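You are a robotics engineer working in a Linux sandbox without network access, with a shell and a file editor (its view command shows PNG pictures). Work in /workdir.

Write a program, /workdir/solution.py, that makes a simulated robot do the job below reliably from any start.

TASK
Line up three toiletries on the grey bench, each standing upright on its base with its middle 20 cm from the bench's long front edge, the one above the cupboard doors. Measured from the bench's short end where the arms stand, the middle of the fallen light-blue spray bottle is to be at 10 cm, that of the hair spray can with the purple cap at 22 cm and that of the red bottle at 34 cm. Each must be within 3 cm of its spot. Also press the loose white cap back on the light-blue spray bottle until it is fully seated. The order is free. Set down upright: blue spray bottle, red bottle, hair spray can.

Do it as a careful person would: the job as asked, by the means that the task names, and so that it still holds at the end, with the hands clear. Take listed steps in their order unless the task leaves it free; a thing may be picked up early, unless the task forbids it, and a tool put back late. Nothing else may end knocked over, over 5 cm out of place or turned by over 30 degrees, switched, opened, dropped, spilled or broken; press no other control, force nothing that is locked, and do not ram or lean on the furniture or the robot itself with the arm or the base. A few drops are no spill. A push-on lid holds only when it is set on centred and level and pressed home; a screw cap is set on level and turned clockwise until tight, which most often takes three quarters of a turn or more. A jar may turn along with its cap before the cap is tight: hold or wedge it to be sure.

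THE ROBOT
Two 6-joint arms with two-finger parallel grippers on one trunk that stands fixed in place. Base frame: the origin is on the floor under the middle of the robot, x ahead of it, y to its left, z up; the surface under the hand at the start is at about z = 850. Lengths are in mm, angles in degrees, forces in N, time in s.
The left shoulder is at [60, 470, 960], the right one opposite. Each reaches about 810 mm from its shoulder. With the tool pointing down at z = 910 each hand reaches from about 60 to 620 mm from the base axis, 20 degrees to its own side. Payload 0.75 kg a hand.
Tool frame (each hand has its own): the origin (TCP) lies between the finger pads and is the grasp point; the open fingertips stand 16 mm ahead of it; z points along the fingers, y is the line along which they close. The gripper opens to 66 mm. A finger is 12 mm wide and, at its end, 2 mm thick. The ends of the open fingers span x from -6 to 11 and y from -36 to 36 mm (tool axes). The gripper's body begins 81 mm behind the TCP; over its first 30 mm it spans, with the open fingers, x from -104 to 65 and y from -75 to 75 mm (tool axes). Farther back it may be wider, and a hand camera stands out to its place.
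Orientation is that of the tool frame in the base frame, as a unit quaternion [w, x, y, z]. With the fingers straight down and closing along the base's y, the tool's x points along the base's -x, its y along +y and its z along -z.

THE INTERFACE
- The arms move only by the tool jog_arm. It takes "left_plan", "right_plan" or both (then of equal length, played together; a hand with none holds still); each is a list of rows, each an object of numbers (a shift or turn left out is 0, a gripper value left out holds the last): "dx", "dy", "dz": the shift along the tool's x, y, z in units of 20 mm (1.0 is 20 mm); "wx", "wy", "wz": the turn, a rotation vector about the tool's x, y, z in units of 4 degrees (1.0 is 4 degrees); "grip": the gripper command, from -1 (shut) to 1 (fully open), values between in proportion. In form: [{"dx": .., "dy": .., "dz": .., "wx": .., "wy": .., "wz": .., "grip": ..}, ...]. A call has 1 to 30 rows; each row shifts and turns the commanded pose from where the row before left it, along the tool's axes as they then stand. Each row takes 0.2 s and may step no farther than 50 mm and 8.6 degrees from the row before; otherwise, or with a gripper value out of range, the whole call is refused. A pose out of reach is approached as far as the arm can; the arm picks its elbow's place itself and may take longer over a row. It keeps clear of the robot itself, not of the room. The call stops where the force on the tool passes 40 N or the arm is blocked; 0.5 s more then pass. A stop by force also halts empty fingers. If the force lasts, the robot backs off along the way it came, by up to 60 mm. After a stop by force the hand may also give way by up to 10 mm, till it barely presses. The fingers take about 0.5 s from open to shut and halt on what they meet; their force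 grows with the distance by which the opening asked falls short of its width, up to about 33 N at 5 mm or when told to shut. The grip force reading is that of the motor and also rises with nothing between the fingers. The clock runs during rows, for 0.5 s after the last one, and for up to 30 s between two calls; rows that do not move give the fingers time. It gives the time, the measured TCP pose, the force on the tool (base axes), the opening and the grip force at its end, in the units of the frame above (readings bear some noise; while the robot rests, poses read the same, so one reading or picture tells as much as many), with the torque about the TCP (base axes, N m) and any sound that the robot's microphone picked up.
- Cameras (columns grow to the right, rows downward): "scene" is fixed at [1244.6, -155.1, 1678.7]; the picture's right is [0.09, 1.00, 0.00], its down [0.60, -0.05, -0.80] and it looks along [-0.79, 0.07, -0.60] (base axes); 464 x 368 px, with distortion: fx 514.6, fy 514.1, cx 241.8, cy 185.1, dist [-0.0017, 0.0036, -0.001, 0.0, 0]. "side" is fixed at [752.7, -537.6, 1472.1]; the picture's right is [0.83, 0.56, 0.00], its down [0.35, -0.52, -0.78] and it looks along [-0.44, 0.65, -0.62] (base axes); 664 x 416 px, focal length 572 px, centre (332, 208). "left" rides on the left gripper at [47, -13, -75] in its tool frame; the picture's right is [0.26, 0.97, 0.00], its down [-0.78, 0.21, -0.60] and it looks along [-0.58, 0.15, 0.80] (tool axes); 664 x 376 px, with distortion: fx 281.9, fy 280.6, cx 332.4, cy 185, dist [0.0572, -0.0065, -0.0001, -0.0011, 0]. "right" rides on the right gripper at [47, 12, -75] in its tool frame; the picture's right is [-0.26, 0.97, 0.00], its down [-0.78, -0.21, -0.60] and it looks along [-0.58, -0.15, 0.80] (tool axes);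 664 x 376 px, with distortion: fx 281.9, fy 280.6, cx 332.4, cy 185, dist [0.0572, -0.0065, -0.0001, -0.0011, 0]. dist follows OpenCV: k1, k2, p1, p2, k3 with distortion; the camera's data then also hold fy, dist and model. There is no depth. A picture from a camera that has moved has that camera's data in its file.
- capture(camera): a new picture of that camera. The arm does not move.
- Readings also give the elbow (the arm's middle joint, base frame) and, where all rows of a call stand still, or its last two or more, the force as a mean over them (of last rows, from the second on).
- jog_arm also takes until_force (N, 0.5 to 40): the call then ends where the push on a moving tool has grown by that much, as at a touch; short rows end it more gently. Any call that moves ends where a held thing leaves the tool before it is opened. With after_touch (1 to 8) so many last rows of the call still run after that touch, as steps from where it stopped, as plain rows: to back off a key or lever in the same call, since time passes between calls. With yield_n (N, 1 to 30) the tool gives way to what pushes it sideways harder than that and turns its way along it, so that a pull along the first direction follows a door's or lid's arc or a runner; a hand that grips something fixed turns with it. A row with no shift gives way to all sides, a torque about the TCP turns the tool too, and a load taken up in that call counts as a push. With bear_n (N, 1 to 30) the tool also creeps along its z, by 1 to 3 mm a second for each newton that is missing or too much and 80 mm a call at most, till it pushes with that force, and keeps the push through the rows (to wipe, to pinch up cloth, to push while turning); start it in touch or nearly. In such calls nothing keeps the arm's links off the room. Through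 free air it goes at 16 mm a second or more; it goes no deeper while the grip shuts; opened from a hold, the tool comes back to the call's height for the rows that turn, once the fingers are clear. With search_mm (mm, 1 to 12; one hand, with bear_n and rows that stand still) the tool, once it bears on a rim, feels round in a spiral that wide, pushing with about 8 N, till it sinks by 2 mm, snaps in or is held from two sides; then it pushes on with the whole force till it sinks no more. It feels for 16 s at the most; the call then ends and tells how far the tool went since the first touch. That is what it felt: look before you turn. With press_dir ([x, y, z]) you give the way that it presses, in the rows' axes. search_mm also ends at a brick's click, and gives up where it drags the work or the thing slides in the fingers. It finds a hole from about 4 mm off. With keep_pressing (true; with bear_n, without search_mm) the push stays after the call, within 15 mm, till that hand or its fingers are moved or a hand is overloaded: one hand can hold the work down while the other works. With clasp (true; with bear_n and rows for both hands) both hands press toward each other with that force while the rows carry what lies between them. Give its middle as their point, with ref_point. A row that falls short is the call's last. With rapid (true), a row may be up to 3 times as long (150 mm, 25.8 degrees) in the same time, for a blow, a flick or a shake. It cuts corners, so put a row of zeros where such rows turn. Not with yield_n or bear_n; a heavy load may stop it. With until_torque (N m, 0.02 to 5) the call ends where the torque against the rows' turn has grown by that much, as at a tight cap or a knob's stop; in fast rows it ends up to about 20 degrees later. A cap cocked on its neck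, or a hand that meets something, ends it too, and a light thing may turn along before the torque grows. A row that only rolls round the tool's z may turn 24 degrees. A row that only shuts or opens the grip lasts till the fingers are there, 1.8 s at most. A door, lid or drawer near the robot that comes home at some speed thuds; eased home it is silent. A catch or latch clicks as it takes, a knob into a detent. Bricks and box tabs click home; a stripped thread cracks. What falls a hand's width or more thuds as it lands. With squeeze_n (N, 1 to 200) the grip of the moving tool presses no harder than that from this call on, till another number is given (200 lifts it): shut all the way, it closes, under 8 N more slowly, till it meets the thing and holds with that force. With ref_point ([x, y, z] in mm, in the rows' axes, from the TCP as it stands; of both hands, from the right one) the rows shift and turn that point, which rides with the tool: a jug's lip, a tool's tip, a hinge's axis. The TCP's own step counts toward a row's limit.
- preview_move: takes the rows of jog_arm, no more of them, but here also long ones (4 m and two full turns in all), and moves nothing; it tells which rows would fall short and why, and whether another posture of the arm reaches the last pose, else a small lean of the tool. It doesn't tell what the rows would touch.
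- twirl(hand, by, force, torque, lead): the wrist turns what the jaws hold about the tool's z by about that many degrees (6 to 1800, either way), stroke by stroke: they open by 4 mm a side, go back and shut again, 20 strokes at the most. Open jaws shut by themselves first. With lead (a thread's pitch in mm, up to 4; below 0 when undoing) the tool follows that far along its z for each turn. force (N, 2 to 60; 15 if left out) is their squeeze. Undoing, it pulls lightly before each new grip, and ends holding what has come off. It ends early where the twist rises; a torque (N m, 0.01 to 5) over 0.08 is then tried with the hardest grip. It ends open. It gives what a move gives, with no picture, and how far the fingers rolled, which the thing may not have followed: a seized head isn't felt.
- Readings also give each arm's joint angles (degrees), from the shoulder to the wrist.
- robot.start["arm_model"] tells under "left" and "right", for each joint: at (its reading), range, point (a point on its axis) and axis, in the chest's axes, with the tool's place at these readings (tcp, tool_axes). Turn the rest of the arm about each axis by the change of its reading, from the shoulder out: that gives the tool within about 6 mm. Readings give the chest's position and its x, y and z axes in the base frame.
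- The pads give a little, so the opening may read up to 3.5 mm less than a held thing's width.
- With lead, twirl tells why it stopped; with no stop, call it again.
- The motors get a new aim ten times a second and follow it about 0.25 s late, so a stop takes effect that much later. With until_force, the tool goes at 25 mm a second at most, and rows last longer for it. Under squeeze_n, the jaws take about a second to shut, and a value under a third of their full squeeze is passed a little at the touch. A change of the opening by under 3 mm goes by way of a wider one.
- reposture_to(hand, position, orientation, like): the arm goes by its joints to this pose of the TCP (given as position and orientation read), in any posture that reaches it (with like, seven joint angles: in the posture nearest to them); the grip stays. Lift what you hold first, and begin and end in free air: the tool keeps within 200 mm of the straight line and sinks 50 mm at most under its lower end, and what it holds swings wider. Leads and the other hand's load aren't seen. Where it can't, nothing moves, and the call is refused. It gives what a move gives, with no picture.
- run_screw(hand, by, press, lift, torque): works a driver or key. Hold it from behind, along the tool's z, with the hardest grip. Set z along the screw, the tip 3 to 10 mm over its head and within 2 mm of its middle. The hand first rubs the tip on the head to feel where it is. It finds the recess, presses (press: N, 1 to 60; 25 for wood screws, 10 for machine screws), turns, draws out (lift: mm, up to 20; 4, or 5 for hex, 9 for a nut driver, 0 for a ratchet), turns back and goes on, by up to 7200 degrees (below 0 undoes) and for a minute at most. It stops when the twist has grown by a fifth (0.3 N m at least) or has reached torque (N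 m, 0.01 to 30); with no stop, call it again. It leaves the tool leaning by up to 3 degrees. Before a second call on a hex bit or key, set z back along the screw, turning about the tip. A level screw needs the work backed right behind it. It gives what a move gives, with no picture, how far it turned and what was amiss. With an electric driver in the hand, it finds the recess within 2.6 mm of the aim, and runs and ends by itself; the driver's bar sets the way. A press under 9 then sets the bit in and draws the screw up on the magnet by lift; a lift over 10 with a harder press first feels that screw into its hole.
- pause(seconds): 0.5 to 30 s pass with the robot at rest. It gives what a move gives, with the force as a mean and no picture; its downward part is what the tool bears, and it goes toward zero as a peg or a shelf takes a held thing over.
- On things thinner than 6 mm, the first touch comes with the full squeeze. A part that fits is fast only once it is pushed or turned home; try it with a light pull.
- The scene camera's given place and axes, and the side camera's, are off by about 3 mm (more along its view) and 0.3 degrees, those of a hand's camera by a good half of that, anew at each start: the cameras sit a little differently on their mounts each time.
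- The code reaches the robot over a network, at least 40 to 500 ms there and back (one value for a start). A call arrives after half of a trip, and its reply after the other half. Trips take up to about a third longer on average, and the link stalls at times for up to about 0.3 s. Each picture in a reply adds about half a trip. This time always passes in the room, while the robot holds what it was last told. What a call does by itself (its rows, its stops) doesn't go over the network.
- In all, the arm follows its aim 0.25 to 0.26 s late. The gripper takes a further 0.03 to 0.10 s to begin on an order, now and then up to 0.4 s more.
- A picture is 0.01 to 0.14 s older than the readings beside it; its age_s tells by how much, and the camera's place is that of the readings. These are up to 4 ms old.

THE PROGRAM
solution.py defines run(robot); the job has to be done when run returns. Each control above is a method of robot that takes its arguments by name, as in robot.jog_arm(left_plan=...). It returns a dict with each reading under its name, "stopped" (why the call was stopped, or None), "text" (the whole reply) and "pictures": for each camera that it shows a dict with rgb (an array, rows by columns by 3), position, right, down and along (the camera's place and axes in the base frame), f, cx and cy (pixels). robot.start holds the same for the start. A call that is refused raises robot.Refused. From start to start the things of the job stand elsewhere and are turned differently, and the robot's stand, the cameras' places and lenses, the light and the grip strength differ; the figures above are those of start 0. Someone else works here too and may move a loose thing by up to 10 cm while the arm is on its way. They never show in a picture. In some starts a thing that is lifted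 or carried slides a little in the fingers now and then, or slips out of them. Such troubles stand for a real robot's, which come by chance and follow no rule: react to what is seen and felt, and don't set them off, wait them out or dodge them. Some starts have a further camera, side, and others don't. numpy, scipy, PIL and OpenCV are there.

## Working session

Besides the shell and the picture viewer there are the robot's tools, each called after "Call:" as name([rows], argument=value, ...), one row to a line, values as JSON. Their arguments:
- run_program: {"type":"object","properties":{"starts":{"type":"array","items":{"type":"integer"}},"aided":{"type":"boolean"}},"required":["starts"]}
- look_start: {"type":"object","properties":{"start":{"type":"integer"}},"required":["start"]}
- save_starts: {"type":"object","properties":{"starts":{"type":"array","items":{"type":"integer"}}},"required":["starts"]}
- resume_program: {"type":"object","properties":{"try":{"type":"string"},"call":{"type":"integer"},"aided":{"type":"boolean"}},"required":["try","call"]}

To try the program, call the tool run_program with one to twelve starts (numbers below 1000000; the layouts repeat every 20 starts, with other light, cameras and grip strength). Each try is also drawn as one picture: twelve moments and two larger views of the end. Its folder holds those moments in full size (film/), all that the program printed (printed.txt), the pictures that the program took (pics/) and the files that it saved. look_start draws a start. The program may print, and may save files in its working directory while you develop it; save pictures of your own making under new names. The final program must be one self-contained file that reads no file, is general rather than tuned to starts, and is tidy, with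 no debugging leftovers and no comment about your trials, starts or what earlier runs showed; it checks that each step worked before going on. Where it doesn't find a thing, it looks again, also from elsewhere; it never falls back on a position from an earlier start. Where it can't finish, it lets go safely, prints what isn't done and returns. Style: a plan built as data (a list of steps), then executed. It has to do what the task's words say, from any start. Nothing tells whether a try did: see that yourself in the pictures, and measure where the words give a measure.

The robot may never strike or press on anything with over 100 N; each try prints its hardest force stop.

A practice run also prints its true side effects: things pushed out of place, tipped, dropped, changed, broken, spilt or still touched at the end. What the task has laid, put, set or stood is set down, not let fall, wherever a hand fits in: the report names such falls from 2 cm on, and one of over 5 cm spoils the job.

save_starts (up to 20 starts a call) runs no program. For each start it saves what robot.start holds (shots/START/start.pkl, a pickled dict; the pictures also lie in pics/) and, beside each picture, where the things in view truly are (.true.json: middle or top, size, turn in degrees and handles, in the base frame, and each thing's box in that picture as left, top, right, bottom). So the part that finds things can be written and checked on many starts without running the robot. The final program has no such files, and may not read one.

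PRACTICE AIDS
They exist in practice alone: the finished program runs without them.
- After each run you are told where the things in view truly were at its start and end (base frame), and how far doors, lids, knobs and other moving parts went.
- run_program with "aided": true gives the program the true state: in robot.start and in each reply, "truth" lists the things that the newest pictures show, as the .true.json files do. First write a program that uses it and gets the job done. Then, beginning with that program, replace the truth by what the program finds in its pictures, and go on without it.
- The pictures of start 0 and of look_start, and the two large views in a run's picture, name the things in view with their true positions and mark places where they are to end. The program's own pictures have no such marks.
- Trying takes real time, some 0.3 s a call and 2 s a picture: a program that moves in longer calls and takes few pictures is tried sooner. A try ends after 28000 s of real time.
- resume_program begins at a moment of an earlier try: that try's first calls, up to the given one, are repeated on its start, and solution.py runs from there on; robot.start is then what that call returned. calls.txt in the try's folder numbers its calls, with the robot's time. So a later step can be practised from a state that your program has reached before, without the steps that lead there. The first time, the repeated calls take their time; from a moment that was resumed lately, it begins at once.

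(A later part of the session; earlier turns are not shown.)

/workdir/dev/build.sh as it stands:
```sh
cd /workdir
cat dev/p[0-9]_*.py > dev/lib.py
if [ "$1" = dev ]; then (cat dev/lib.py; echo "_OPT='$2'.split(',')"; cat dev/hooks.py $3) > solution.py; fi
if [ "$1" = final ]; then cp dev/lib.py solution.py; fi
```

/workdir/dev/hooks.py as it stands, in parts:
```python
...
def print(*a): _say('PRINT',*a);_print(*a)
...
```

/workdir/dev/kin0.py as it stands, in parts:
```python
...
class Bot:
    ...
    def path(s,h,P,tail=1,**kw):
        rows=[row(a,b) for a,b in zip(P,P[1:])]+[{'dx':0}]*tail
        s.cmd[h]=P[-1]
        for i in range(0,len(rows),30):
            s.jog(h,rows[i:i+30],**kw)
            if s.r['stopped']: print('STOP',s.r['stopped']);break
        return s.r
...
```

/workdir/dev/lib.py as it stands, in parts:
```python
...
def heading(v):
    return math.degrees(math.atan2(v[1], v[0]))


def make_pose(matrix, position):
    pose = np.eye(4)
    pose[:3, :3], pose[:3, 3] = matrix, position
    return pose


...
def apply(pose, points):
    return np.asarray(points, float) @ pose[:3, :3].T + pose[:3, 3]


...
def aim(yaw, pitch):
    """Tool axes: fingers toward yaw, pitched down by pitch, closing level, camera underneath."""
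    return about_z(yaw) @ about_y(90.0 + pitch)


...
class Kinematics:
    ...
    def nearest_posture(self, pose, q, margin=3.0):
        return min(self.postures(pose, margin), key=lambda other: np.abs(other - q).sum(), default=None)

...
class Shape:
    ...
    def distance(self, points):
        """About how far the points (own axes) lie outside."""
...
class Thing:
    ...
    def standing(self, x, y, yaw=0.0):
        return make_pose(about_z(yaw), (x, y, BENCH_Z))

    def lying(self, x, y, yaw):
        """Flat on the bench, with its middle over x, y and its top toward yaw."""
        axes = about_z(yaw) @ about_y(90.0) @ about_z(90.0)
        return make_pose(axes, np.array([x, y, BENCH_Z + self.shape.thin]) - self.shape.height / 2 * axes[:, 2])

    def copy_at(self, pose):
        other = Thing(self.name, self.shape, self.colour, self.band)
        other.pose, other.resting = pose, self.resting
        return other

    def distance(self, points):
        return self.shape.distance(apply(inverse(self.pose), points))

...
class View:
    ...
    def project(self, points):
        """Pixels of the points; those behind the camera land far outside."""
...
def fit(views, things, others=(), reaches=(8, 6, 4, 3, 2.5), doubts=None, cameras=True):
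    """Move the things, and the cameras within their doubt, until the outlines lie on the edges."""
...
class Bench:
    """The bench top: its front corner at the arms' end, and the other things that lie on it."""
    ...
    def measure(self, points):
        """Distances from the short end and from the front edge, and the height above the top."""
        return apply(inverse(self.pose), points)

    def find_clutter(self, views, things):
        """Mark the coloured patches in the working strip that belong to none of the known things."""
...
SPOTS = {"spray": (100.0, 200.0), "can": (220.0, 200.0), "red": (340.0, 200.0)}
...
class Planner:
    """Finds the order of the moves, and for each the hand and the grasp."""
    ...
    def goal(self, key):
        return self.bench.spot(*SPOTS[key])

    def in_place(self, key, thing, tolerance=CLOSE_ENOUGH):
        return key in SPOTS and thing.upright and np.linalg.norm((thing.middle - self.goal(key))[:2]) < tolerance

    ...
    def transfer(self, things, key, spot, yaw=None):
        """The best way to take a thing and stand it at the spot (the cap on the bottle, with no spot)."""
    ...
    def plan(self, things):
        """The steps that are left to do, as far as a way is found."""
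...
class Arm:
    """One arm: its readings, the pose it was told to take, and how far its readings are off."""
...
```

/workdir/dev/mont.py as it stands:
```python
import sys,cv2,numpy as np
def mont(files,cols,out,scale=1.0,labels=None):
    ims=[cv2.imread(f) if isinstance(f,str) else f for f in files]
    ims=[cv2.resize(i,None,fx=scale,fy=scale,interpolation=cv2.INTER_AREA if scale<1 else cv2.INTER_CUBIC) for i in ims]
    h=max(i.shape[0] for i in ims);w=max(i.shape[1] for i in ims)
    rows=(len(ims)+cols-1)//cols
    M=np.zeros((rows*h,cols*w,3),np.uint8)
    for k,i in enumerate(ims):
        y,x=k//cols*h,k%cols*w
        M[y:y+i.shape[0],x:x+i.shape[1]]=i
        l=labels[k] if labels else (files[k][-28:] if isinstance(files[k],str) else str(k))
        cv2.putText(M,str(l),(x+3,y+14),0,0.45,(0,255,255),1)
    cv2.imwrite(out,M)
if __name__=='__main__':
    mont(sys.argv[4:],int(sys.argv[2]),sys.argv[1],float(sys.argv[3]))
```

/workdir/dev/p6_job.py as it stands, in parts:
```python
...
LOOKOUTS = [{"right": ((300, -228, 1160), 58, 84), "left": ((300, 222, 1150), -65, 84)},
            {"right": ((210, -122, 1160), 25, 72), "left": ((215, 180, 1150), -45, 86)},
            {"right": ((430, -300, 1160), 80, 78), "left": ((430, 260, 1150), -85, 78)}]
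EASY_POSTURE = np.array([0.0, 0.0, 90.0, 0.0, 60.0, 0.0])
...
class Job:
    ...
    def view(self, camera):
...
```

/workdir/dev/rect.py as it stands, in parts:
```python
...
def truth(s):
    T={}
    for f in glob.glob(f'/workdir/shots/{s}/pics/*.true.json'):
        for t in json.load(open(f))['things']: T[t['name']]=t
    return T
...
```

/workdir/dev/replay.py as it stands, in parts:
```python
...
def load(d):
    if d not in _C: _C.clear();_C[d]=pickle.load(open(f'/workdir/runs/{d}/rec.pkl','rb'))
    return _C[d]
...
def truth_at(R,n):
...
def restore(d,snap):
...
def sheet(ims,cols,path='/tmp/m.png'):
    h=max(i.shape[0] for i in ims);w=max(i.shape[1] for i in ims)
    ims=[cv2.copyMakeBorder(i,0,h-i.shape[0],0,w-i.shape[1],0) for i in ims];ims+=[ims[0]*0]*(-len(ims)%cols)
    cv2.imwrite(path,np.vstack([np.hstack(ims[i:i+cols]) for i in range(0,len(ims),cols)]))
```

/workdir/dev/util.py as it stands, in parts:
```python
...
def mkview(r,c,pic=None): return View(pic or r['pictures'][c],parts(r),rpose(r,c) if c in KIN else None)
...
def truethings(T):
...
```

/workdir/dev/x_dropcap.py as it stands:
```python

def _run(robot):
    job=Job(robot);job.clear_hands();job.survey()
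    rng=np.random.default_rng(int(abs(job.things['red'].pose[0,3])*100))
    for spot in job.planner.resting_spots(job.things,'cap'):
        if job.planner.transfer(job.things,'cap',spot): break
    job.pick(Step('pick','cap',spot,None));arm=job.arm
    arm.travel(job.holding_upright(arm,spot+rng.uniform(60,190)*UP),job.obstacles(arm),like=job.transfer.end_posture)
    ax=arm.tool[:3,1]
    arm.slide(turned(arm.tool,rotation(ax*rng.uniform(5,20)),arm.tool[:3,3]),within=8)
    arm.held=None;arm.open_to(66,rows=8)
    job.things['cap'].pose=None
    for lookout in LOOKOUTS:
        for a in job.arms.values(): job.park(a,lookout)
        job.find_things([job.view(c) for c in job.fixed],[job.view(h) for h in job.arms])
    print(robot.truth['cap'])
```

Call:
run_program(starts=[1,3,6,10,12,15], aided=true)

```text
start 1: the program ran to its end; ended at 84 s after 40 calls; force stops 0; side effects: none; picture: runs/012_start1/film.png
truly, at the start (base frame, mm): face mist bottle middle [421.0, -120.0, 872.0], turned 90.0 degrees; bench front top [1050.0, -48.0, 850.0], turned 90.0 degrees; hair oil bottle middle [525.0, 28.0, 932.0], turned 96.0 degrees; hair spray can middle [338.0, -32.0, 927.0], turned 53.0 degrees; lid middle [338.0, -32.0, 994.0], turned 53.0 degrees; spray bottle trigger middle [371.0, -454.0, 1075.0], turned to -0.0 degrees (shut 0.0, open 20.0); spray bottle middle [335.0, -460.0, 985.0], turned -170.0 degrees; hair gel bottle middle [349.0, -294.0, 864.0], turned 166.0 degrees; bottle cap middle [362.0, -242.0, 865.0], turned 166.0 degrees; spray cap middle [380.0, -200.0, 874.0], turned 90.0 degrees; hair oil flip lid middle [525.0, 28.0, 1020.0], turned to -0.0 degrees (shut 0.0, open 150.0); rinsing beaker middle [500.0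, -490.0, 900.0], turned 90.0 degrees; lid middle [640.0, -480.0, 1051.0], turned -175.0 degrees; toothbrush mug middle [395.0, -605.0, 1170.0], turned -170.0 degrees; toothbrush middle [417.0, -593.0, 1218.0], turned 34.0 degrees; face mist spray button middle [514.0, -120.0, 872.0], slid to -0.0 (shut 0.0, open 5.0)
truly, at the end (base frame, mm): face mist bottle middle [421.0, -120.0, 872.0], turned 90.0 degrees; hair oil bottle middle [525.0, 28.0, 932.0], turned 96.0 degrees; hair spray can middle [338.0, -32.0, 927.0], turned 53.0 degrees; spray bottle trigger middle [371.0, -454.0, 1075.0], turned to -0.0 degrees (shut 0.0, open 20.0); hair oil flip lid middle [525.0, 28.0, 1020.0], turned to -0.0 degrees (shut 0.0, open 150.0); spray bottle middle [335.0, -460.0, 985.0], turned -170.0 degrees; toothbrush middle [417.0, -593.0, 1218.0], turned 34.0 degrees; lid middle [640.0, -480.0, 1051.0], turned -175.0 degrees; toothbrush mug middle [395.0, -605.0, 1170.0], turned -170.0 degrees; spray cap middle [447.0, -225.0, 867.0], turned -128.0 degrees; hair gel bottle middle [349.0, -294.0, 864.0], turned 166.0 degrees; bottle cap middle [362.0, -242.0, 865.0], turned 166.0 degrees; toothbrush middle [374.0, -619.0, 1218.0], turned -146.0 degrees; rinsing beaker middle [500.0, -490.0, 900.0], turned 90.0 degrees; lid middle [338.0, -32.0, 994.0], turned 53.0 degrees; face mist spray button middle [514.0, -120.0, 872.0], slid to -0.0 (shut 0.0, open 5.0)
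truly, parts that move: spray bottle trigger turns from 0 (shut) to 20 (open) degrees: -0 at the start, -0 to -0 on the way, -0 at the end; hair oil flip lid turns from 0 (shut) to 150 (open) degrees: -0 at the start, -0 to -0 on the way, -0 at the end; face mist spray button slides from 0 (shut) to 5 (open) mm: -0 at the start, -0 to -0 on the way, -0 at the end
{'c': array([ 447., -225.,  867.]), 'axis': None, 'yaw': -128.0, 'tilt': 90, 'h': 24.5, 'n': 40}

start 3: the program ran to its end; ended at 79 s after 43 calls; force stops 0; side effects: none; picture: runs/012_start3/film.png
truly, at the start (base frame, mm): face mist bottle middle [421.0, -120.0, 872.0], turned 90.0 degrees; bench front top [1050.0, -48.0, 850.0], turned 90.0 degrees; hair oil bottle middle [566.0, -30.0, 932.0], turned -174.0 degrees; hair spray can middle [364.0, 44.0, 927.0], turned -121.0 degrees; lid middle [364.0, 44.0, 994.0], turned -121.0 degrees; spray bottle trigger middle [371.0, -453.0, 1075.0], turned to -0.0 degrees (shut 0.0, open 20.0); hair oil flip lid middle [566.0, -29.0, 1020.0], turned to -0.0 degrees (shut 0.0, open 150.0); spray cap middle [380.0, -200.0, 874.0], turned 90.0 degrees; bottle cap middle [362.0, -242.0, 865.0], turned 166.0 degrees; hair gel bottle middle [349.0, -294.0, 864.0], turned 166.0 degrees; spray bottle middle [335.0, -460.0, 985.0], turned -170.0 degrees; face mist spray button middle [514.0, -120.0, 872.0], slid to -0.0 (shut 0.0, open 5.0); toothbrush mug middle [395.0, -605.0, 1170.0], turned -170.0 degrees; rinsing beaker middle [500.0, -490.0, 900.0], turned 90.0 degrees
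truly, at the end (base frame, mm): face mist bottle middle [421.0, -120.0, 872.0], turned 90.0 degrees; hair oil bottle middle [566.0, -30.0, 932.0], turned -174.0 degrees; hair spray can middle [364.0, 44.0, 927.0], turned -121.0 degrees; spray bottle trigger middle [371.0, -453.0, 1075.0], turned to -0.0 degrees (shut 0.0, open 20.0); lid middle [364.0, 44.0, 994.0], turned -121.0 degrees; spray bottle middle [335.0, -460.0, 985.0], turned -170.0 degrees; lid middle [640.0, -480.0, 1051.0], turned -175.0 degrees; toothbrush mug middle [395.0, -605.0, 1170.0], turned -170.0 degrees; spray cap middle [451.0, -228.0, 867.0], turned -114.0 degrees; hair gel bottle middle [349.0, -294.0, 864.0], turned 166.0 degrees; bottle cap middle [362.0, -242.0, 865.0], turned 166.0 degrees; rinsing beaker middle [500.0, -490.0, 900.0], turned 90.0 degrees; hair oil flip lid middle [566.0, -29.0, 1020.0], turned to -0.0 degrees (shut 0.0, open 150.0); face mist spray button middle [514.0, -120.0, 872.0], slid to -0.0 (shut 0.0, open 5.0); hand cream bottle middle [627.0, -332.0, 864.0], turned -122.0 degrees; mouthwash bottle middle [640.0, -480.0, 956.0], turned -175.0 degrees
truly, parts that move: spray bottle trigger turns from 0 (shut) to 20 (open) degrees: -0 at the start, -0 to -0 on the way, -0 at the end; hair oil flip lid turns from 0 (shut) to 150 (open) degrees: -0 at the start, -0 to -0 on the way, -0 at the end; face mist spray button slides from 0 (shut) to 5 (open) mm: -0 at the start, -0 to -0 on the way, -0 at the end
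{'c': array([ 451., -228.,  867.]), 'axis': None, 'yaw': -114.0, 'tilt': 90, 'h': 24.5, 'n': 43}

start 6: the program ran to its end; ended at 75 s after 41 calls; force stops 0; side effects: none; picture: runs/012_start6/film.png
truly, at the start (base frame, mm): face mist bottle middle [471.0, -70.0, 872.0], turned 90.0 degrees; bench front top [1100.0, 2.0, 850.0], turned 90.0 degrees; hair oil bottle middle [519.0, 7.0, 932.0], turned 173.0 degrees; hair spray can middle [409.0, 8.0, 927.0], turned 180.0 degrees; lid middle [409.0, 8.0, 994.0], turned 180.0 degrees; spray cap middle [430.0, -150.0, 874.0], turned 90.0 degrees; bottle cap middle [412.0, -192.0, 865.0], turned 166.0 degrees; hair gel bottle middle [399.0, -244.0, 864.0], turned 166.0 degrees; spray bottle trigger middle [421.0, -404.0, 1075.0], turned to -0.0 degrees (shut 0.0, open 20.0); spray bottle middle [385.0, -410.0, 985.0], turned -170.0 degrees; hair oil flip lid middle [519.0, 7.0, 1020.0], turned to -0.0 degrees (shut 0.0, open 150.0); face mist spray button middle [564.0, -70.0, 872.0], slid to -0.0 (shut 0.0, open 5.0); rinsing beaker middle [550.0, -440.0, 900.0], turned 90.0 degrees; hand cream bottle middle [677.0, -282.0, 864.0], turned -122.0 degrees; toothbrush mug middle [445.0, -555.0, 1170.0], turned -170.0 degrees; sponge middle [400.0, -550.0, 866.0]
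truly, at the end (base frame, mm): face mist bottle middle [471.0, -70.0, 872.0], turned 90.0 degrees; hair oil bottle middle [519.0, 7.0, 932.0], turned 173.0 degrees; hair spray can middle [409.0, 8.0, 927.0], turned 180.0 degrees; spray bottle trigger middle [421.0, -404.0, 1075.0], turned to -0.0 degrees (shut 0.0, open 20.0); spray bottle middle [385.0, -410.0, 985.0], turned -170.0 degrees; toothbrush mug middle [445.0, -555.0, 1170.0], turned -170.0 degrees; lid middle [409.0, 8.0, 994.0], turned 180.0 degrees; hair gel bottle middle [399.0, -244.0, 864.0], turned 166.0 degrees; hair oil flip lid middle [519.0, 7.0, 1020.0], turned to -0.0 degrees (shut 0.0, open 150.0); lid middle [690.0, -430.0, 1051.0], turned -175.0 degrees; spray cap middle [503.0, -177.0, 874.0], turned 129.0 degrees; bottle cap middle [412.0, -192.0, 865.0], turned 166.0 degrees; rinsing beaker middle [550.0, -440.0, 900.0], turned 90.0 degrees; mouthwash bottle middle [690.0, -430.0, 956.0], turned -175.0 degrees; hand cream bottle middle [677.0, -282.0, 864.0], turned -122.0 degrees; sponge middle [400.0, -550.0, 866.0]
truly, parts that move: spray bottle trigger turns from 0 (shut) to 20 (open) degrees: -0 at the start, -0 to -0 on the way, -0 at the end; hair oil flip lid turns from 0 (shut) to 150 (open) degrees: -0 at the start, -0 to -0 on the way, -0 at the end; face mist spray button slides from 0 (shut) to 5 (open) mm: -0 at the start, -0 to -0 on the way, -0 at the end
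{'c': array([ 503., -177.,  874.]), 'axis': None, 'yaw': 129.0, 'tilt': 0, 'h': 24.5, 'n': 41}

start 10: the program ran to its end; ended at 69 s after 40 calls; force stops 0; side effects: none; picture: runs/012_start10/film.png
truly, at the start (base frame, mm): face mist bottle middle [421.0, -120.0, 872.0], turned 90.0 degrees; bench front top [1050.0, -48.0, 850.0], turned 90.0 degrees; hair oil bottle middle [528.0, 26.0, 932.0], turned -142.0 degrees; hair spray can middle [395.0, 49.0, 927.0], turned 57.0 degrees; lid middle [395.0, 49.0, 994.0], turned 57.0 degrees; spray cap middle [380.0, -200.0, 874.0], turned 90.0 degrees; bottle cap middle [362.0, -242.0, 865.0], turned 166.0 degrees; hair gel bottle middle [349.0, -294.0, 864.0], turned 166.0 degrees; spray bottle trigger middle [371.0, -454.0, 1075.0], turned to -0.0 degrees (shut 0.0, open 20.0); hair oil flip lid middle [528.0, 26.0, 1020.0], turned to -0.0 degrees (shut 0.0, open 150.0); spray bottle middle [335.0, -460.0, 985.0], turned -170.0 degrees; face mist spray button middle [514.0, -120.0, 872.0], slid to -0.0 (shut 0.0, open 5.0); rinsing beaker middle [500.0, -490.0, 900.0], turned 90.0 degrees; hand cream bottle middle [627.0, -332.0, 864.0], turned -122.0 degrees; lid middle [640.0, -480.0, 1051.0], turned -175.0 degrees; toothbrush mug middle [395.0, -605.0, 1170.0], turned -170.0 degrees
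truly, at the end (base frame, mm): face mist bottle middle [421.0, -120.0, 872.0], turned 90.0 degrees; hair oil bottle middle [528.0, 26.0, 932.0], turned -142.0 degrees; hair spray can middle [395.0, 49.0, 927.0], turned 57.0 degrees; spray bottle trigger middle [371.0, -454.0, 1075.0], turned to -0.0 degrees (shut 0.0, open 20.0); lid middle [395.0, 49.0, 994.0], turned 57.0 degrees; spray bottle middle [335.0, -460.0, 985.0], turned -170.0 degrees; hair oil flip lid middle [528.0, 26.0, 1020.0], turned to -0.0 degrees (shut 0.0, open 150.0); toothbrush middle [417.0, -593.0, 1218.0], turned 34.0 degrees; lid middle [640.0, -480.0, 1051.0], turned -175.0 degrees; toothbrush mug middle [395.0, -605.0, 1170.0], turned -170.0 degrees; hair gel bottle middle [349.0, -294.0, 864.0], turned 166.0 degrees; bottle cap middle [362.0, -242.0, 865.0], turned 166.0 degrees; toothbrush middle [374.0, -619.0, 1218.0], turned -146.0 degrees; rinsing beaker middle [500.0, -490.0, 900.0], turned 90.0 degrees; face mist spray button middle [514.0, -120.0, 872.0], slid to -0.0 (shut 0.0, open 5.0); spray cap middle [273.0, -181.0, 866.0], turned 76.0 degrees
truly, parts that move: spray bottle trigger turns from 0 (shut) to 20 (open) degrees: -0 at the start, -0 to -0 on the way, -0 at the end; hair oil flip lid turns from 0 (shut) to 150 (open) degrees: -0 at the start, -0 to -0 on the way, -0 at the end; face mist spray button slides from 0 (shut) to 5 (open) mm: -0 at the start, -0 to -0 on the way, -0 at the end
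{'c': array([ 273., -181.,  866.]), 'axis': None, 'yaw': 76.0, 'tilt': 89, 'h': 24.5, 'n': 40}

start 12: the program ran to its end; ended at 84 s after 41 calls; force stops 0; side effects: none; picture: runs/012_start12/film.png
truly, at the start (base frame, mm): face mist bottle middle [421.0, -120.0, 872.0], turned 90.0 degrees; bench front top [1050.0, -48.0, 850.0], turned 90.0 degrees; hair oil bottle middle [558.0, -21.0, 932.0], turned -7.0 degrees; hair spray can middle [348.0, 16.0, 927.0], turned 17.0 degrees; lid middle [348.0, 16.0, 994.0], turned 17.0 degrees; spray bottle trigger middle [371.0, -454.0, 1075.0], turned to -0.0 degrees (shut 0.0, open 20.0); spray cap middle [380.0, -200.0, 874.0], turned 90.0 degrees; hair oil flip lid middle [558.0, -21.0, 1020.0], turned to -0.0 degrees (shut 0.0, open 150.0); bottle cap middle [362.0, -242.0, 865.0], turned 166.0 degrees; hair gel bottle middle [349.0, -294.0, 864.0], turned 166.0 degrees; spray bottle middle [335.0, -460.0, 985.0], turned -170.0 degrees; face mist spray button middle [514.0, -120.0, 872.0], slid to -0.0 (shut 0.0, open 5.0); toothbrush middle [417.0, -593.0, 1218.0], turned 34.0 degrees; toothbrush mug middle [395.0, -605.0, 1170.0], turned -170.0 degrees; toothbrush middle [374.0, -619.0, 1218.0], turned -146.0 degrees; rinsing beaker middle [500.0, -490.0, 900.0], turned 90.0 degrees
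truly, at the end (base frame, mm): face mist bottle middle [421.0, -120.0, 872.0], turned 90.0 degrees; hair oil bottle middle [558.0, -21.0, 932.0], turned -7.0 degrees; hair spray can middle [348.0, 16.0, 927.0], turned 17.0 degrees; spray bottle trigger middle [371.0, -454.0, 1075.0], turned to -0.0 degrees (shut 0.0, open 20.0); spray bottle middle [335.0, -460.0, 985.0], turned -170.0 degrees; lid middle [640.0, -480.0, 1051.0], turned -175.0 degrees; toothbrush middle [417.0, -593.0, 1218.0], turned 34.0 degrees; lid middle [348.0, 16.0, 994.0], turned 17.0 degrees; toothbrush mug middle [395.0, -605.0, 1170.0], turned -170.0 degrees; spray cap middle [429.0, -216.0, 867.0], turned -122.0 degrees; hair gel bottle middle [349.0, -294.0, 864.0], turned 166.0 degrees; bottle cap middle [362.0, -242.0, 865.0], turned 166.0 degrees; toothbrush middle [374.0, -619.0, 1218.0], turned -146.0 degrees; rinsing beaker middle [500.0, -490.0, 900.0], turned 90.0 degrees; hair oil flip lid middle [558.0, -21.0, 1020.0], turned to -0.0 degrees (shut 0.0, open 150.0); face mist spray button middle [514.0, -120.0, 872.0], slid to -0.0 (shut 0.0, open 5.0)
truly, parts that move: spray bottle trigger turns from 0 (shut) to 20 (open) degrees: -0 at the start, -0 to -0 on the way, -0 at the end; hair oil flip lid turns from 0 (shut) to 150 (open) degrees: -0 at the start, -0 to -0 on the way, -0 at the end; face mist spray button slides from 0 (shut) to 5 (open) mm: -0 at the start, -0 to -0 on the way, -0 at the end
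{'c': array([ 429., -216.,  867.]), 'axis': None, 'yaw': -122.0, 'tilt': 90, 'h': 24.5, 'n': 41}

start 15: the program ran to its end; ended at 85 s after 42 calls; force stops 2, the hardest at 40 N; side effects: none; picture: runs/012_start15/film.png
truly, at the start (base frame, mm): face mist bottle middle [471.0, -120.0, 872.0], turned 90.0 degrees; bench front top [1100.0, -48.0, 850.0], turned 90.0 degrees; hair oil bottle middle [587.0, 38.0, 932.0], turned -155.0 degrees; hair spray can middle [389.0, 44.0, 927.0], turned -68.0 degrees; lid middle [389.0, 44.0, 994.0], turned -68.0 degrees; spray cap middle [430.0, -200.0, 874.0], turned 90.0 degrees; bottle cap middle [412.0, -242.0, 865.0], turned 166.0 degrees; hair gel bottle middle [399.0, -294.0, 864.0], turned 166.0 degrees; spray bottle trigger middle [421.0, -453.0, 1075.0], turned to -0.0 degrees (shut 0.0, open 20.0); spray bottle middle [385.0, -460.0, 985.0], turned -170.0 degrees; face mist spray button middle [564.0, -120.0, 872.0], slid to -0.0 (shut 0.0, open 5.0); hair oil flip lid middle [587.0, 39.0, 1020.0], turned to -0.0 degrees (shut 0.0, open 150.0); rinsing beaker middle [550.0, -490.0, 900.0], turned 90.0 degrees; hand cream bottle middle [677.0, -332.0, 864.0], turned -122.0 degrees; lid middle [690.0, -480.0, 1051.0], turned -175.0 degrees; sponge middle [400.0, -600.0, 866.0]
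truly, at the end (base frame, mm): face mist bottle middle [471.0, -120.0, 872.0], turned 90.0 degrees; hair oil bottle middle [587.0, 38.0, 932.0], turned -155.0 degrees; hair spray can middle [389.0, 44.0, 927.0], turned -68.0 degrees; spray bottle trigger middle [421.0, -453.0, 1075.0], turned to -0.0 degrees (shut 0.0, open 20.0); spray bottle middle [385.0, -460.0, 985.0], turned -170.0 degrees; lid middle [389.0, 44.0, 994.0], turned -68.0 degrees; hair gel bottle middle [399.0, -294.0, 864.0], turned 166.0 degrees; hair oil flip lid middle [587.0, 39.0, 1020.0], turned to -0.0 degrees (shut 0.0, open 150.0); bottle cap middle [412.0, -242.0, 865.0], turned 166.0 degrees; spray cap middle [509.0, -175.0, 874.0], turned -83.0 degrees; lid middle [690.0, -480.0, 1051.0], turned -175.0 degrees; rinsing beaker middle [550.0, -490.0, 900.0], turned 90.0 degrees; face mist spray button middle [564.0, -120.0, 872.0], slid to -0.0 (shut 0.0, open 5.0); hand cream bottle middle [677.0, -332.0, 864.0], turned -122.0 degrees; mouthwash bottle middle [690.0, -480.0, 956.0], turned -175.0 degrees; sponge middle [400.0, -600.0, 866.0]
truly, parts that move: spray bottle trigger turns from 0 (shut) to 20 (open) degrees: -0 at the start, -0 to -0 on the way, -0 at the end; face mist spray button slides from 0 (shut) to 5 (open) mm: -0 at the start, -0 to -0 on the way, -0 at the end; hair oil flip lid turns from 0 (shut) to 150 (open) degrees: -0 at the start, -0 to -0 on the way, -0 at the end
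{'c': array([ 509., -175.,  874.]), 'axis': None, 'yaw': -83.0, 'tilt': 180, 'h': 24.5, 'n': 42}
```

```bash
cd /workdir && export OMP_NUM_THREADS=1; grep -n -E "stopped|travel|find_things|PRINT" runs/012_start15/log.txt | cut -c1-260 | tail -18; python - <<'E'
import sys;sys.path.insert(0,'dev')
from replay import *
ims=[]
for st in (1,3,10,12,15,6):
    d=f'012_start{st}';R=load(d);S=[s for s in R['snaps'] if s['name']=='find_things'][1:]
    for s,cams in zip(S,(('scene','side','right','left'),('right',),('right',))):
        job,_=restore(d,s);T=truth_at(R,s['n'])['cap']
        for c in cams:
            v=job.view(c);p=v.project(T['c']);r=50*v.focal[0]/np.linalg.norm(T['c']-v.eye)
            M=np.array([[90/r,0,90-p[0]*90/r],[0,90/r,90-p[1]*90/r]])
            ims.append(cv2.warpAffine((v.rgb[...,::-1]*255).astype(np.uint8),M,(180,180),flags=cv2.INTER_CUBIC))
sheet(ims,6)
E
```

```text
3:    travel 3 +1 miss [0.2 -0.2 0.3 -1.4 -0.5 2. ] 0.0s q [44. -5. 76. 1. 103. -13.]
4:    travel 4 +1 miss [-0.8 -0.4 -0.1 0. 2.5 4.2] 0.0s q [44. -5. 78. 2. 101. -20.]
5:  find_things 8 | red [0.4 0.5 -0.7] yaw1 | can [0.2 -0.2 0.1] | spray [0.3 -0.4 0.5] ax[57. 0. 0.]/[57. 0. 0.] t90 | cap [0.7 -0.2 0.5] 
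8:    travel 9 +1 miss [0.2 -0.5 0.1 2. -0.3 3.6] 0.0s q [42. 35. 61. -12. 98. 138.]
20:    travel 22 +1 miss [-0. -0.1 -0.2 0.9 -1.7 2.7] 0.1s q [31. 41. 28. -17. 115. 100.]
21:  call 23 jog {} pos [521.9 -254.4 1059.1] F [8. 4.1 4.6] open 32.0 33.0 stopped in row 6 (right hand): the force on the tool passed its limit at 40 N (the readings are from after the stop); the commanded pose is now the measured one
24:  call 25 jog {} pos [514.8 -250.6 1065.8] F [-5.5 -2.8 0.2] open 66.0 0.1 stopped in row 3 (right hand): the force on the tool passed its limit at 40 N (the readings are from after the stop); the commanded pose is now the measured one
25:    travel 25 +2 miss [0.1 -0.2 -0. 1.7 -0. -1.3] 0.5s q [43. -4. 76. 1. 104. -14.]
26:  find_things 30 RET ['white cap'] | red [0.5 0.2 -0.9] yaw1 | can [0.2 -0.2 0.1] | spray [0.2 -0.3 0.6] ax[57. 0. -0.]/[57. 0. 0.] t90 
28:    travel 31 +1 miss [0.2 -0.8 -0.2 0.4 -0.2 -0.2] 0.0s q [73. -2. 75. -14. 96. 46.]
29:    travel 32 +1 miss [-0.3 -0.1 0.2 1.3 0.5 -0.3] 0.0s q [63. -6. 80. -4. 102. 18.]
30:  find_things 36 RET ['white cap'] | red [0.5 0.2 -0.8] yaw2 | can [0.1 -0.1 0.2] | spray [0.3 -0.2 0.6] ax[57. -0. 0.]/None t90 
32:    travel 37 +1 miss [-0.1 -0.4 -0.2 -0.4 -2.8 -0.8] 0.0s q [18. 8. 61. 10. 106. -58.]
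33:    travel 38 +1 miss [-0.6 0.4 -0. 1.9 2. -1.1] 0.0s q [25. 13. 57. 8. 104. -57.]
34:  find_things 42 RET ['white cap'] | red [0.9 -0.3 -1. ] yaw2 | can [0.2 -0. 0.1] | spray [0.3 -0.4 0.8] ax[57. -0. 0.]/[57. 0. 0.] t90 
36:PRINT {'c': array([509., -175., 874.]), 'axis': None, 'yaw': -83.0, 'tilt': 180, 'h': 24.5, 'n': 42}
```

View /tmp/m.png

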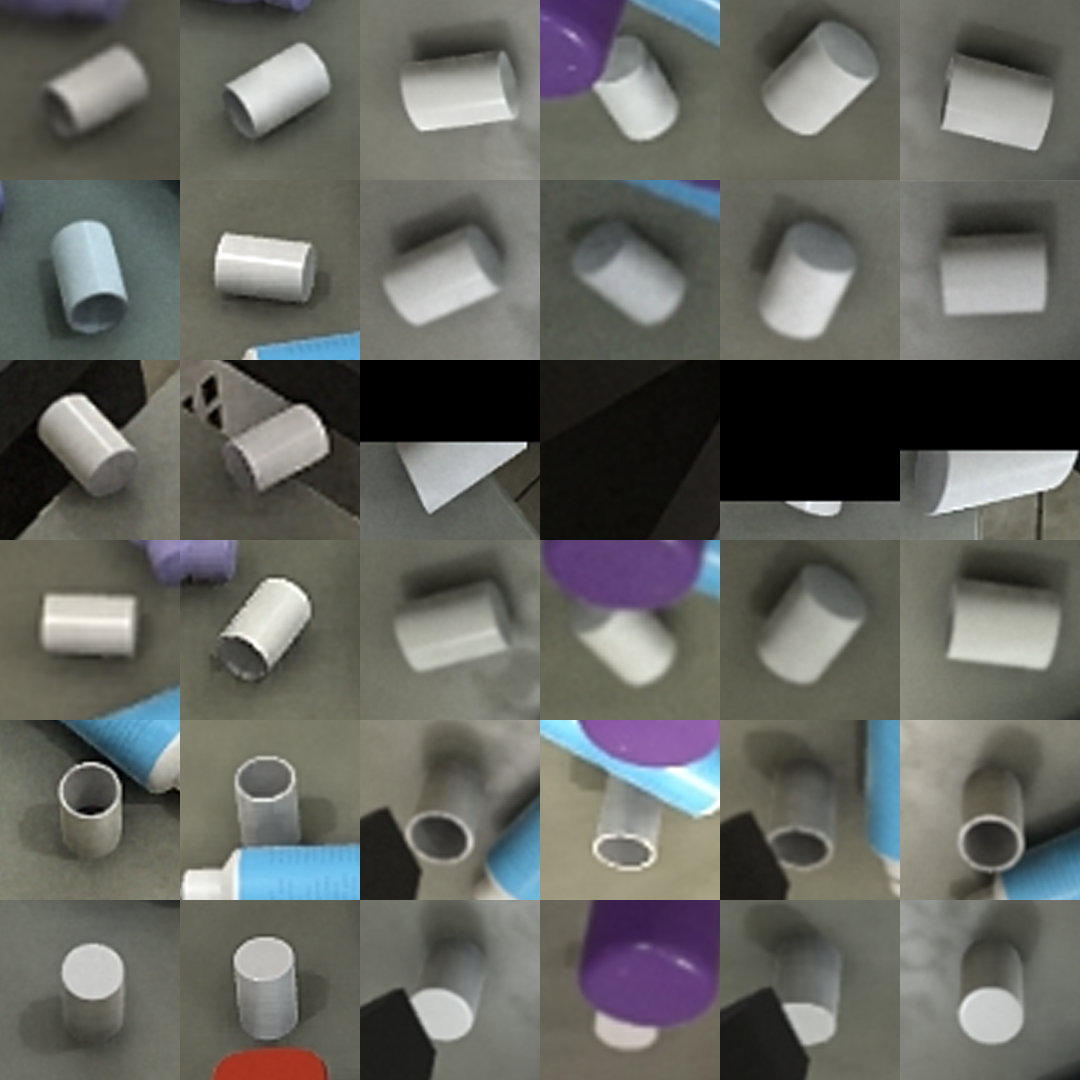

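```bash
cd /workdir && cat dev/t_plan.py; python - <<'E'
import sys,glob;sys.path.insert(0,'dev')
from replay import *
for d in sorted(glob.glob('runs/00[5679]*')+glob.glob('runs/011*')):
    d=d[5:]
    try: R=load(d)
    except Exception: continue
    last=None;out=[]
    for n,(name,kw,r) in enumerate(R['log']):
        if 'held thing left' in str(r.get('stopped')): out.append('SLIP@%d'%n)
        if name!='capture': continue
        T=[t for t in (r['truth'] if isinstance(r['truth'],list) else r['truth'].get('things',[])) if t['name']=='face mist bottle']
        if not T: continue
        t=T[0];c=np.array(t['centre'])
        if c[2]<875 and (last is None or np.linalg.norm(c-last)>15):
            out.append('%s y%.0f'%(c[:2],t['yaw']));last=c
    if len(out)>1: print(d,*out)
E
```

```text
from util import *
for s in map(int,sys.argv[1:]):
    r=pickle.load(open(f'/workdir/shots/{s}/start.pkl','rb'));T=truth(s);x0,y0=T['bench front']['top'][0]-780,T['bench front']['top'][1]+128
    th=truethings(T);V=[mkview(r,c) for c in('scene','side')]
    for v in V: fit([v],list(th.values()),doubts=[np.array([.02,.02,.03,.04,.04,.03])]*4)
    th=truethings(T)
    B=Bench((x0,y0),0);B.find_clutter(V,list(th.values()))
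    class Rb: start=r
    AR={h:Arm(Rb,h) for h in('right','left')}
    for h,a in AR.items():
        p,y,pi=LOOKOUTS[0][h];a.posture=a.kin.nearest_posture(make_pose(aim(y,pi),p),EASY_POSTURE)
        if s==0: print([a.kin.nearest_posture(make_pose(aim(L[h][1],L[h][2]),L[h][0]),EASY_POSTURE).round() for L in LOOKOUTS])
    t0=time.time();P=Planner(AR,B);steps=P.plan(th);out=''
    for st in steps:
        if st.action!='pick':continue
        t=P.transfer(th,st.thing,st.spot,st.yaw);tool=th[st.thing].pose@t.grasp;t2=t.target@t.grasp
        out+=' | %s%s %s c%.0f p%.0f h%.0f y%.0f>%.0f'%(st.thing,'' if st.spot is None or st.thing in SPOTS and np.allclose(st.spot,P.goal(st.thing)) else '@%d,%d'%tuple(B.measure(st.spot)[:2]),t.hand[0],t.cost,-np.degrees(np.arcsin(t.grasp[2,2])),t.grasp[2,3],heading(tool[:3,2]) if th[st.thing].upright else np.degrees(np.arcsin(tool[2,1])),heading(t2[:3,2]))
        if st.spot is None: del th['cap']
        else: th[st.thing]=th[st.thing].copy_at(t.target)
    print(s,(x0,y0),'%.1fs'%(time.time()-t0),out,flush=True)
005_start1 [ 421. -120.] y90 [ 350. -170.] y-7
006_start13 [421. -70.] y90 SLIP@88 [348. -12.] y-81
006_start3 [ 421. -120.] y90 [457. -56.] y-41
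006_start6 [471. -70.] y90 [407. -70.] y90 SLIP@128 [439.  31.] y-79
007_start17 [ 421. -120.] y90 SLIP@81
007_start7 [ 421. -120.] y90 [482. -70.] y110
007_start8 [421. -70.] y90 SLIP@88 [405. -62.] y92
009_start8 [421. -70.] y90 SLIP@84 [436.  26.] y-85
011_start41 [ 421. -120.] y90 [ 443. -123.] y87 [ 480. -126.] y86
011_start42 [ 421. -120.] y90 [ 485. -133.] y-102
```

```bash
cd /workdir/dev && export OMP_NUM_THREADS=1; bash build.sh; cat util.py | head -30; cat > t_rand.py <<'E'
from util import *
from multiprocessing import Pool
import functools
@functools.lru_cache(None)
def setup(s):
    r=pickle.load(open(f'/workdir/shots/{s}/start.pkl','rb'));T=truth(s);x0,y0=T['bench front']['top'][0]-780,T['bench front']['top'][1]+128
    th=truethings(T);V=[mkview(r,c) for c in('scene','side')]
    for v in V: fit([v],list(th.values()),doubts=[np.array([.02,.02,.03,.04,.04,.03])]*4)
    th=truethings(T);B=Bench((x0,y0),0);B.find_clutter(V,list(th.values()))
    class Rb: start=r
    AR={h:Arm(Rb,h) for h in('right','left')}
    for h,a in AR.items():
        p,y,pi=LOOKOUTS[0][h];a.posture=a.kin.nearest_posture(make_pose(aim(y,pi),p),EASY_POSTURE)
    return T,B,AR
def scene(kind,seed):
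    rng=np.random.default_rng(seed);s=seed%20;T,B,AR=setup(s);th=truethings(T);P=Planner(AR,B)
    def scatter(k,lo,hi):
        t=th[k];m=t.middle
        for _ in range(1000):
            a=rng.uniform(0,6.283);p=t.lying(*(m[:2]+rng.uniform(lo,hi)*np.array([np.cos(a),np.sin(a)])),rng.uniform(0,360))
            pts=apply(p,t.shape.hull);c=B.measure(t.copy_at(p).middle)
            if min(o.distance(pts).min() for o in th.values() if o is not t)>4 and B.distance(pts).min()>8 and min(c[:2])>35: break
        t.pose=p
    if 'r' in kind: th['red'].pose=th['red'].standing(*P.goal('red')[:2],rng.uniform(-30,30))
    if 'b' in kind: scatter('spray',40,105)
    if 'C' in kind: scatter('can',60,130)
    if 'R' in kind: scatter('red',60,130)
    if 'K' in kind: scatter('cap',20,90)
    return th,P,B
def one(a):
    th,P,B=scene(*a);desc=' '.join('%s(%d,%d,%d)'%(k,*B.measure(t.middle)[:2],heading(t.axis)) for k,t in th.items() if not t.upright)
    t0=time.process_time();out='';worst=0;n=0
    for rounds in range(4):
        steps=P.plan(th)
        if not steps: break
        out+=' //'*bool(rounds)
        for st in steps:
            if st.action!='pick':continue
            t=P.transfer(th,st.thing,st.spot,st.yaw);worst=max(worst,t.cost);n+=1
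            out+=' | %s%s %s c%.0f'%(st.thing,'' if st.spot is None or st.thing in SPOTS and np.allclose(st.spot,P.goal(st.thing)) else '@',t.hand[0],t.cost)
            if st.spot is None: del th['cap']
            else: th[st.thing]=th[st.thing].copy_at(t.target)
    done=all(P.in_place(k,t) for k,t in th.items())
    return a,done,worst,n,time.process_time()-t0,desc+out
if __name__=='__main__':
    N=int(sys.argv[1])
    for kind in sys.argv[2:]:
        with Pool(2) as Q: res=Q.map(one,[(kind,i) for i in range(N)],1)
        print(kind,'done',sum(r[1] for r in res),'of',N,'worst cost pct',np.percentile([r[2] for r in res],[50,75,90]).round(),'moves',np.mean([r[3] for r in res]),'time',np.percentile([r[4] for r in res],[50,100]).round(1))
        for r in [r for r in res if not r[1]][:12]: print('   ',r[0][1],r[5],flush=True)
E
time python t_rand.py 60 b rb
```

```text
import sys;sys.path.insert(0,'/workdir/dev')
import pickle,json,glob,time
from lib import *
from mont import mont
from rect import truth
np.set_printoptions(precision=1,suppress=True,linewidth=200)
S0=pickle.load(open('/workdir/shots/0/start.pkl','rb'))
KIN={h:Kinematics(S0['arm_model'][h],S0['chest position']) for h in('left','right')}
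def rpose(r,h):
    w,x,y,z=r[h+'_orientation']; return make_pose(Rotation.from_quat([x,y,z,w]).as_matrix(),r[h+'_position'])
def parts(r): return [p for h in KIN for p in KIN[h].parts(np.array(r[h+'_joint angles'])[Kinematics.MOVING],r[h+'_opening'])]
def mkview(r,c,pic=None): return View(pic or r['pictures'][c],parts(r),rpose(r,c) if c in KIN else None)
def draw(view,things,k=2,crop=None):
    im=cv2.resize((view.rgb[...,::-1]*255).astype(np.uint8),None,fx=k,fy=k,interpolation=cv2.INTER_CUBIC)
    for t in things:
        if t.pose is None: continue
        o=visible_outline(view,t,[x for x in things if x is not t and x.pose is not None])
        if len(o.points)<3: continue
        off,tr=find_edges(view,o,3.0)
        for p,a,b in zip(o.pixels,off,tr):
            cv2.circle(im,tuple(np.int32(np.round((p+0.5)*k-0.5))),1,(0,255,0) if b>0.15 and abs(a)<1.5 else (0,0,255),-1)
    if crop is not None:
        c=np.int32(view.project(np.array(crop[0],float))*k);w=crop[1]
        im=cv2.copyMakeBorder(im,w,w,w,w,0);c=np.clip(c,0,[im.shape[1]-2*w,im.shape[0]-2*w]);im=im[c[1]:c[1]+2*w,c[0]:c[0]+2*w]
    return im
TN={'spray':'face mist bottle','can':'hair spray can','red':'hair oil bottle','cap':'spray cap'}
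def truethings(T):
    th=the_things()
    for k,t in th.items():
        d=T.get(TN[k])multiprocessing.pool.RemoteTraceback: 
"""
Traceback (most recent call last):
  File "/workdir/dev/t_rand.py", line 31, in one
    th,P,B=scene(*a);desc=' '.join('%s(%d,%d,%d)'%(k,*B.measure(t.middle)[:2],heading(t.axis)) for k,t in th.items() if not t.upright)
           ~~~~~^^^^
  File "/workdir/dev/t_rand.py", line 16, in scene
    rng=np.random.default_rng(seed);s=seed%20;T,B,AR=setup(s);th=truethings(T);P=Planner(AR,B)
                                                     ~~~~~^^^
  File "/workdir/dev/t_rand.py", line 7, in setup
    th=truethings(T);V=[mkview(r,c) for c in('scene','side')]
                        ~~~~~~^^^^^
  File "/workdir/dev/util.py", line 12, in mkview
    def mkview(r,c,pic=None): return View(pic or r['pictures'][c],parts(r),rpose(r,c) if c in KIN else None)
                                                                  ~~~~~^^^
  File "/workdir/dev/util.py", line 11, in parts
    def parts(r): return [p for h in KIN for p in KIN[h].parts(np.array(r[h+'_joint angles'])[Kinematics.MOVING],r[h+'_opening'])]
                                                  ~~~~~~~~~~~~^^^^^^^^^^^^^^^^^^^^^^^^^^^^^^^^^^^^^^^^^^^^^^^^^^^^^^^^^^^^^^^^^^^
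TypeError: Kinematics.parts() missing 1 required positional argument: 'opening'
"""

The above exception was the direct cause of the following exception:

Traceback (most recent call last):
  File "/workdir/dev/t_rand.py", line 48, in <module>
    with Pool(2) as Q: res=Q.map(one,[(kind,i) for i in range(N)],1)
                           ~~~~~^^^^^^^^^^^^^^^^^^^^^^^^^^^^^^^^^^^^
TypeError: Kinematics.parts() missing 1 required positional argument: 'opening'

real	0m0.462s
user	0m0.414s
sys	0m0.101s
```

```bash
cd /workdir/dev && export OMP_NUM_THREADS=1; sed -i "s/Kinematics.MOVING\],r\[h+'_opening'\])/Kinematics.MOVING],rpose(r,h),r[h+'_opening'])/" util.py; time python t_rand.py 60 b rb
```

```text
b done 53 of 60 worst cost pct [15. 17. 26.] moves 4.516666666666667 time [ 8.6 15.1]
    4 spray(229,225,-8)
    9 spray(224,276,9) | red@ l c0 | red r c28 | can r c0
    15 spray(234,178,52) | red r c7
    21 spray(175,277,-104) | red r c8 | spray r c26 | can l c1
    25 spray(251,205,43)
    29 spray(229,177,-173) | spray@ r c9 | can r c0 | spray r c0 | cap r c15
    59 spray(80,249,42) | red@ l c0 | red r c5 | can r c0
rb done 55 of 60 worst cost pct [13. 16. 17.] moves 3.4 time [ 6.4 10.2]
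    28 spray(227,259,11) | can l c0
    39 spray(80,243,54) | can l c1
    49 spray(233,201,40)
    56 spray(263,189,-99)
    57 spray(151,258,121) | can r c0
real	7m24.162s
user	14m16.179s
sys	0m4.152s
```

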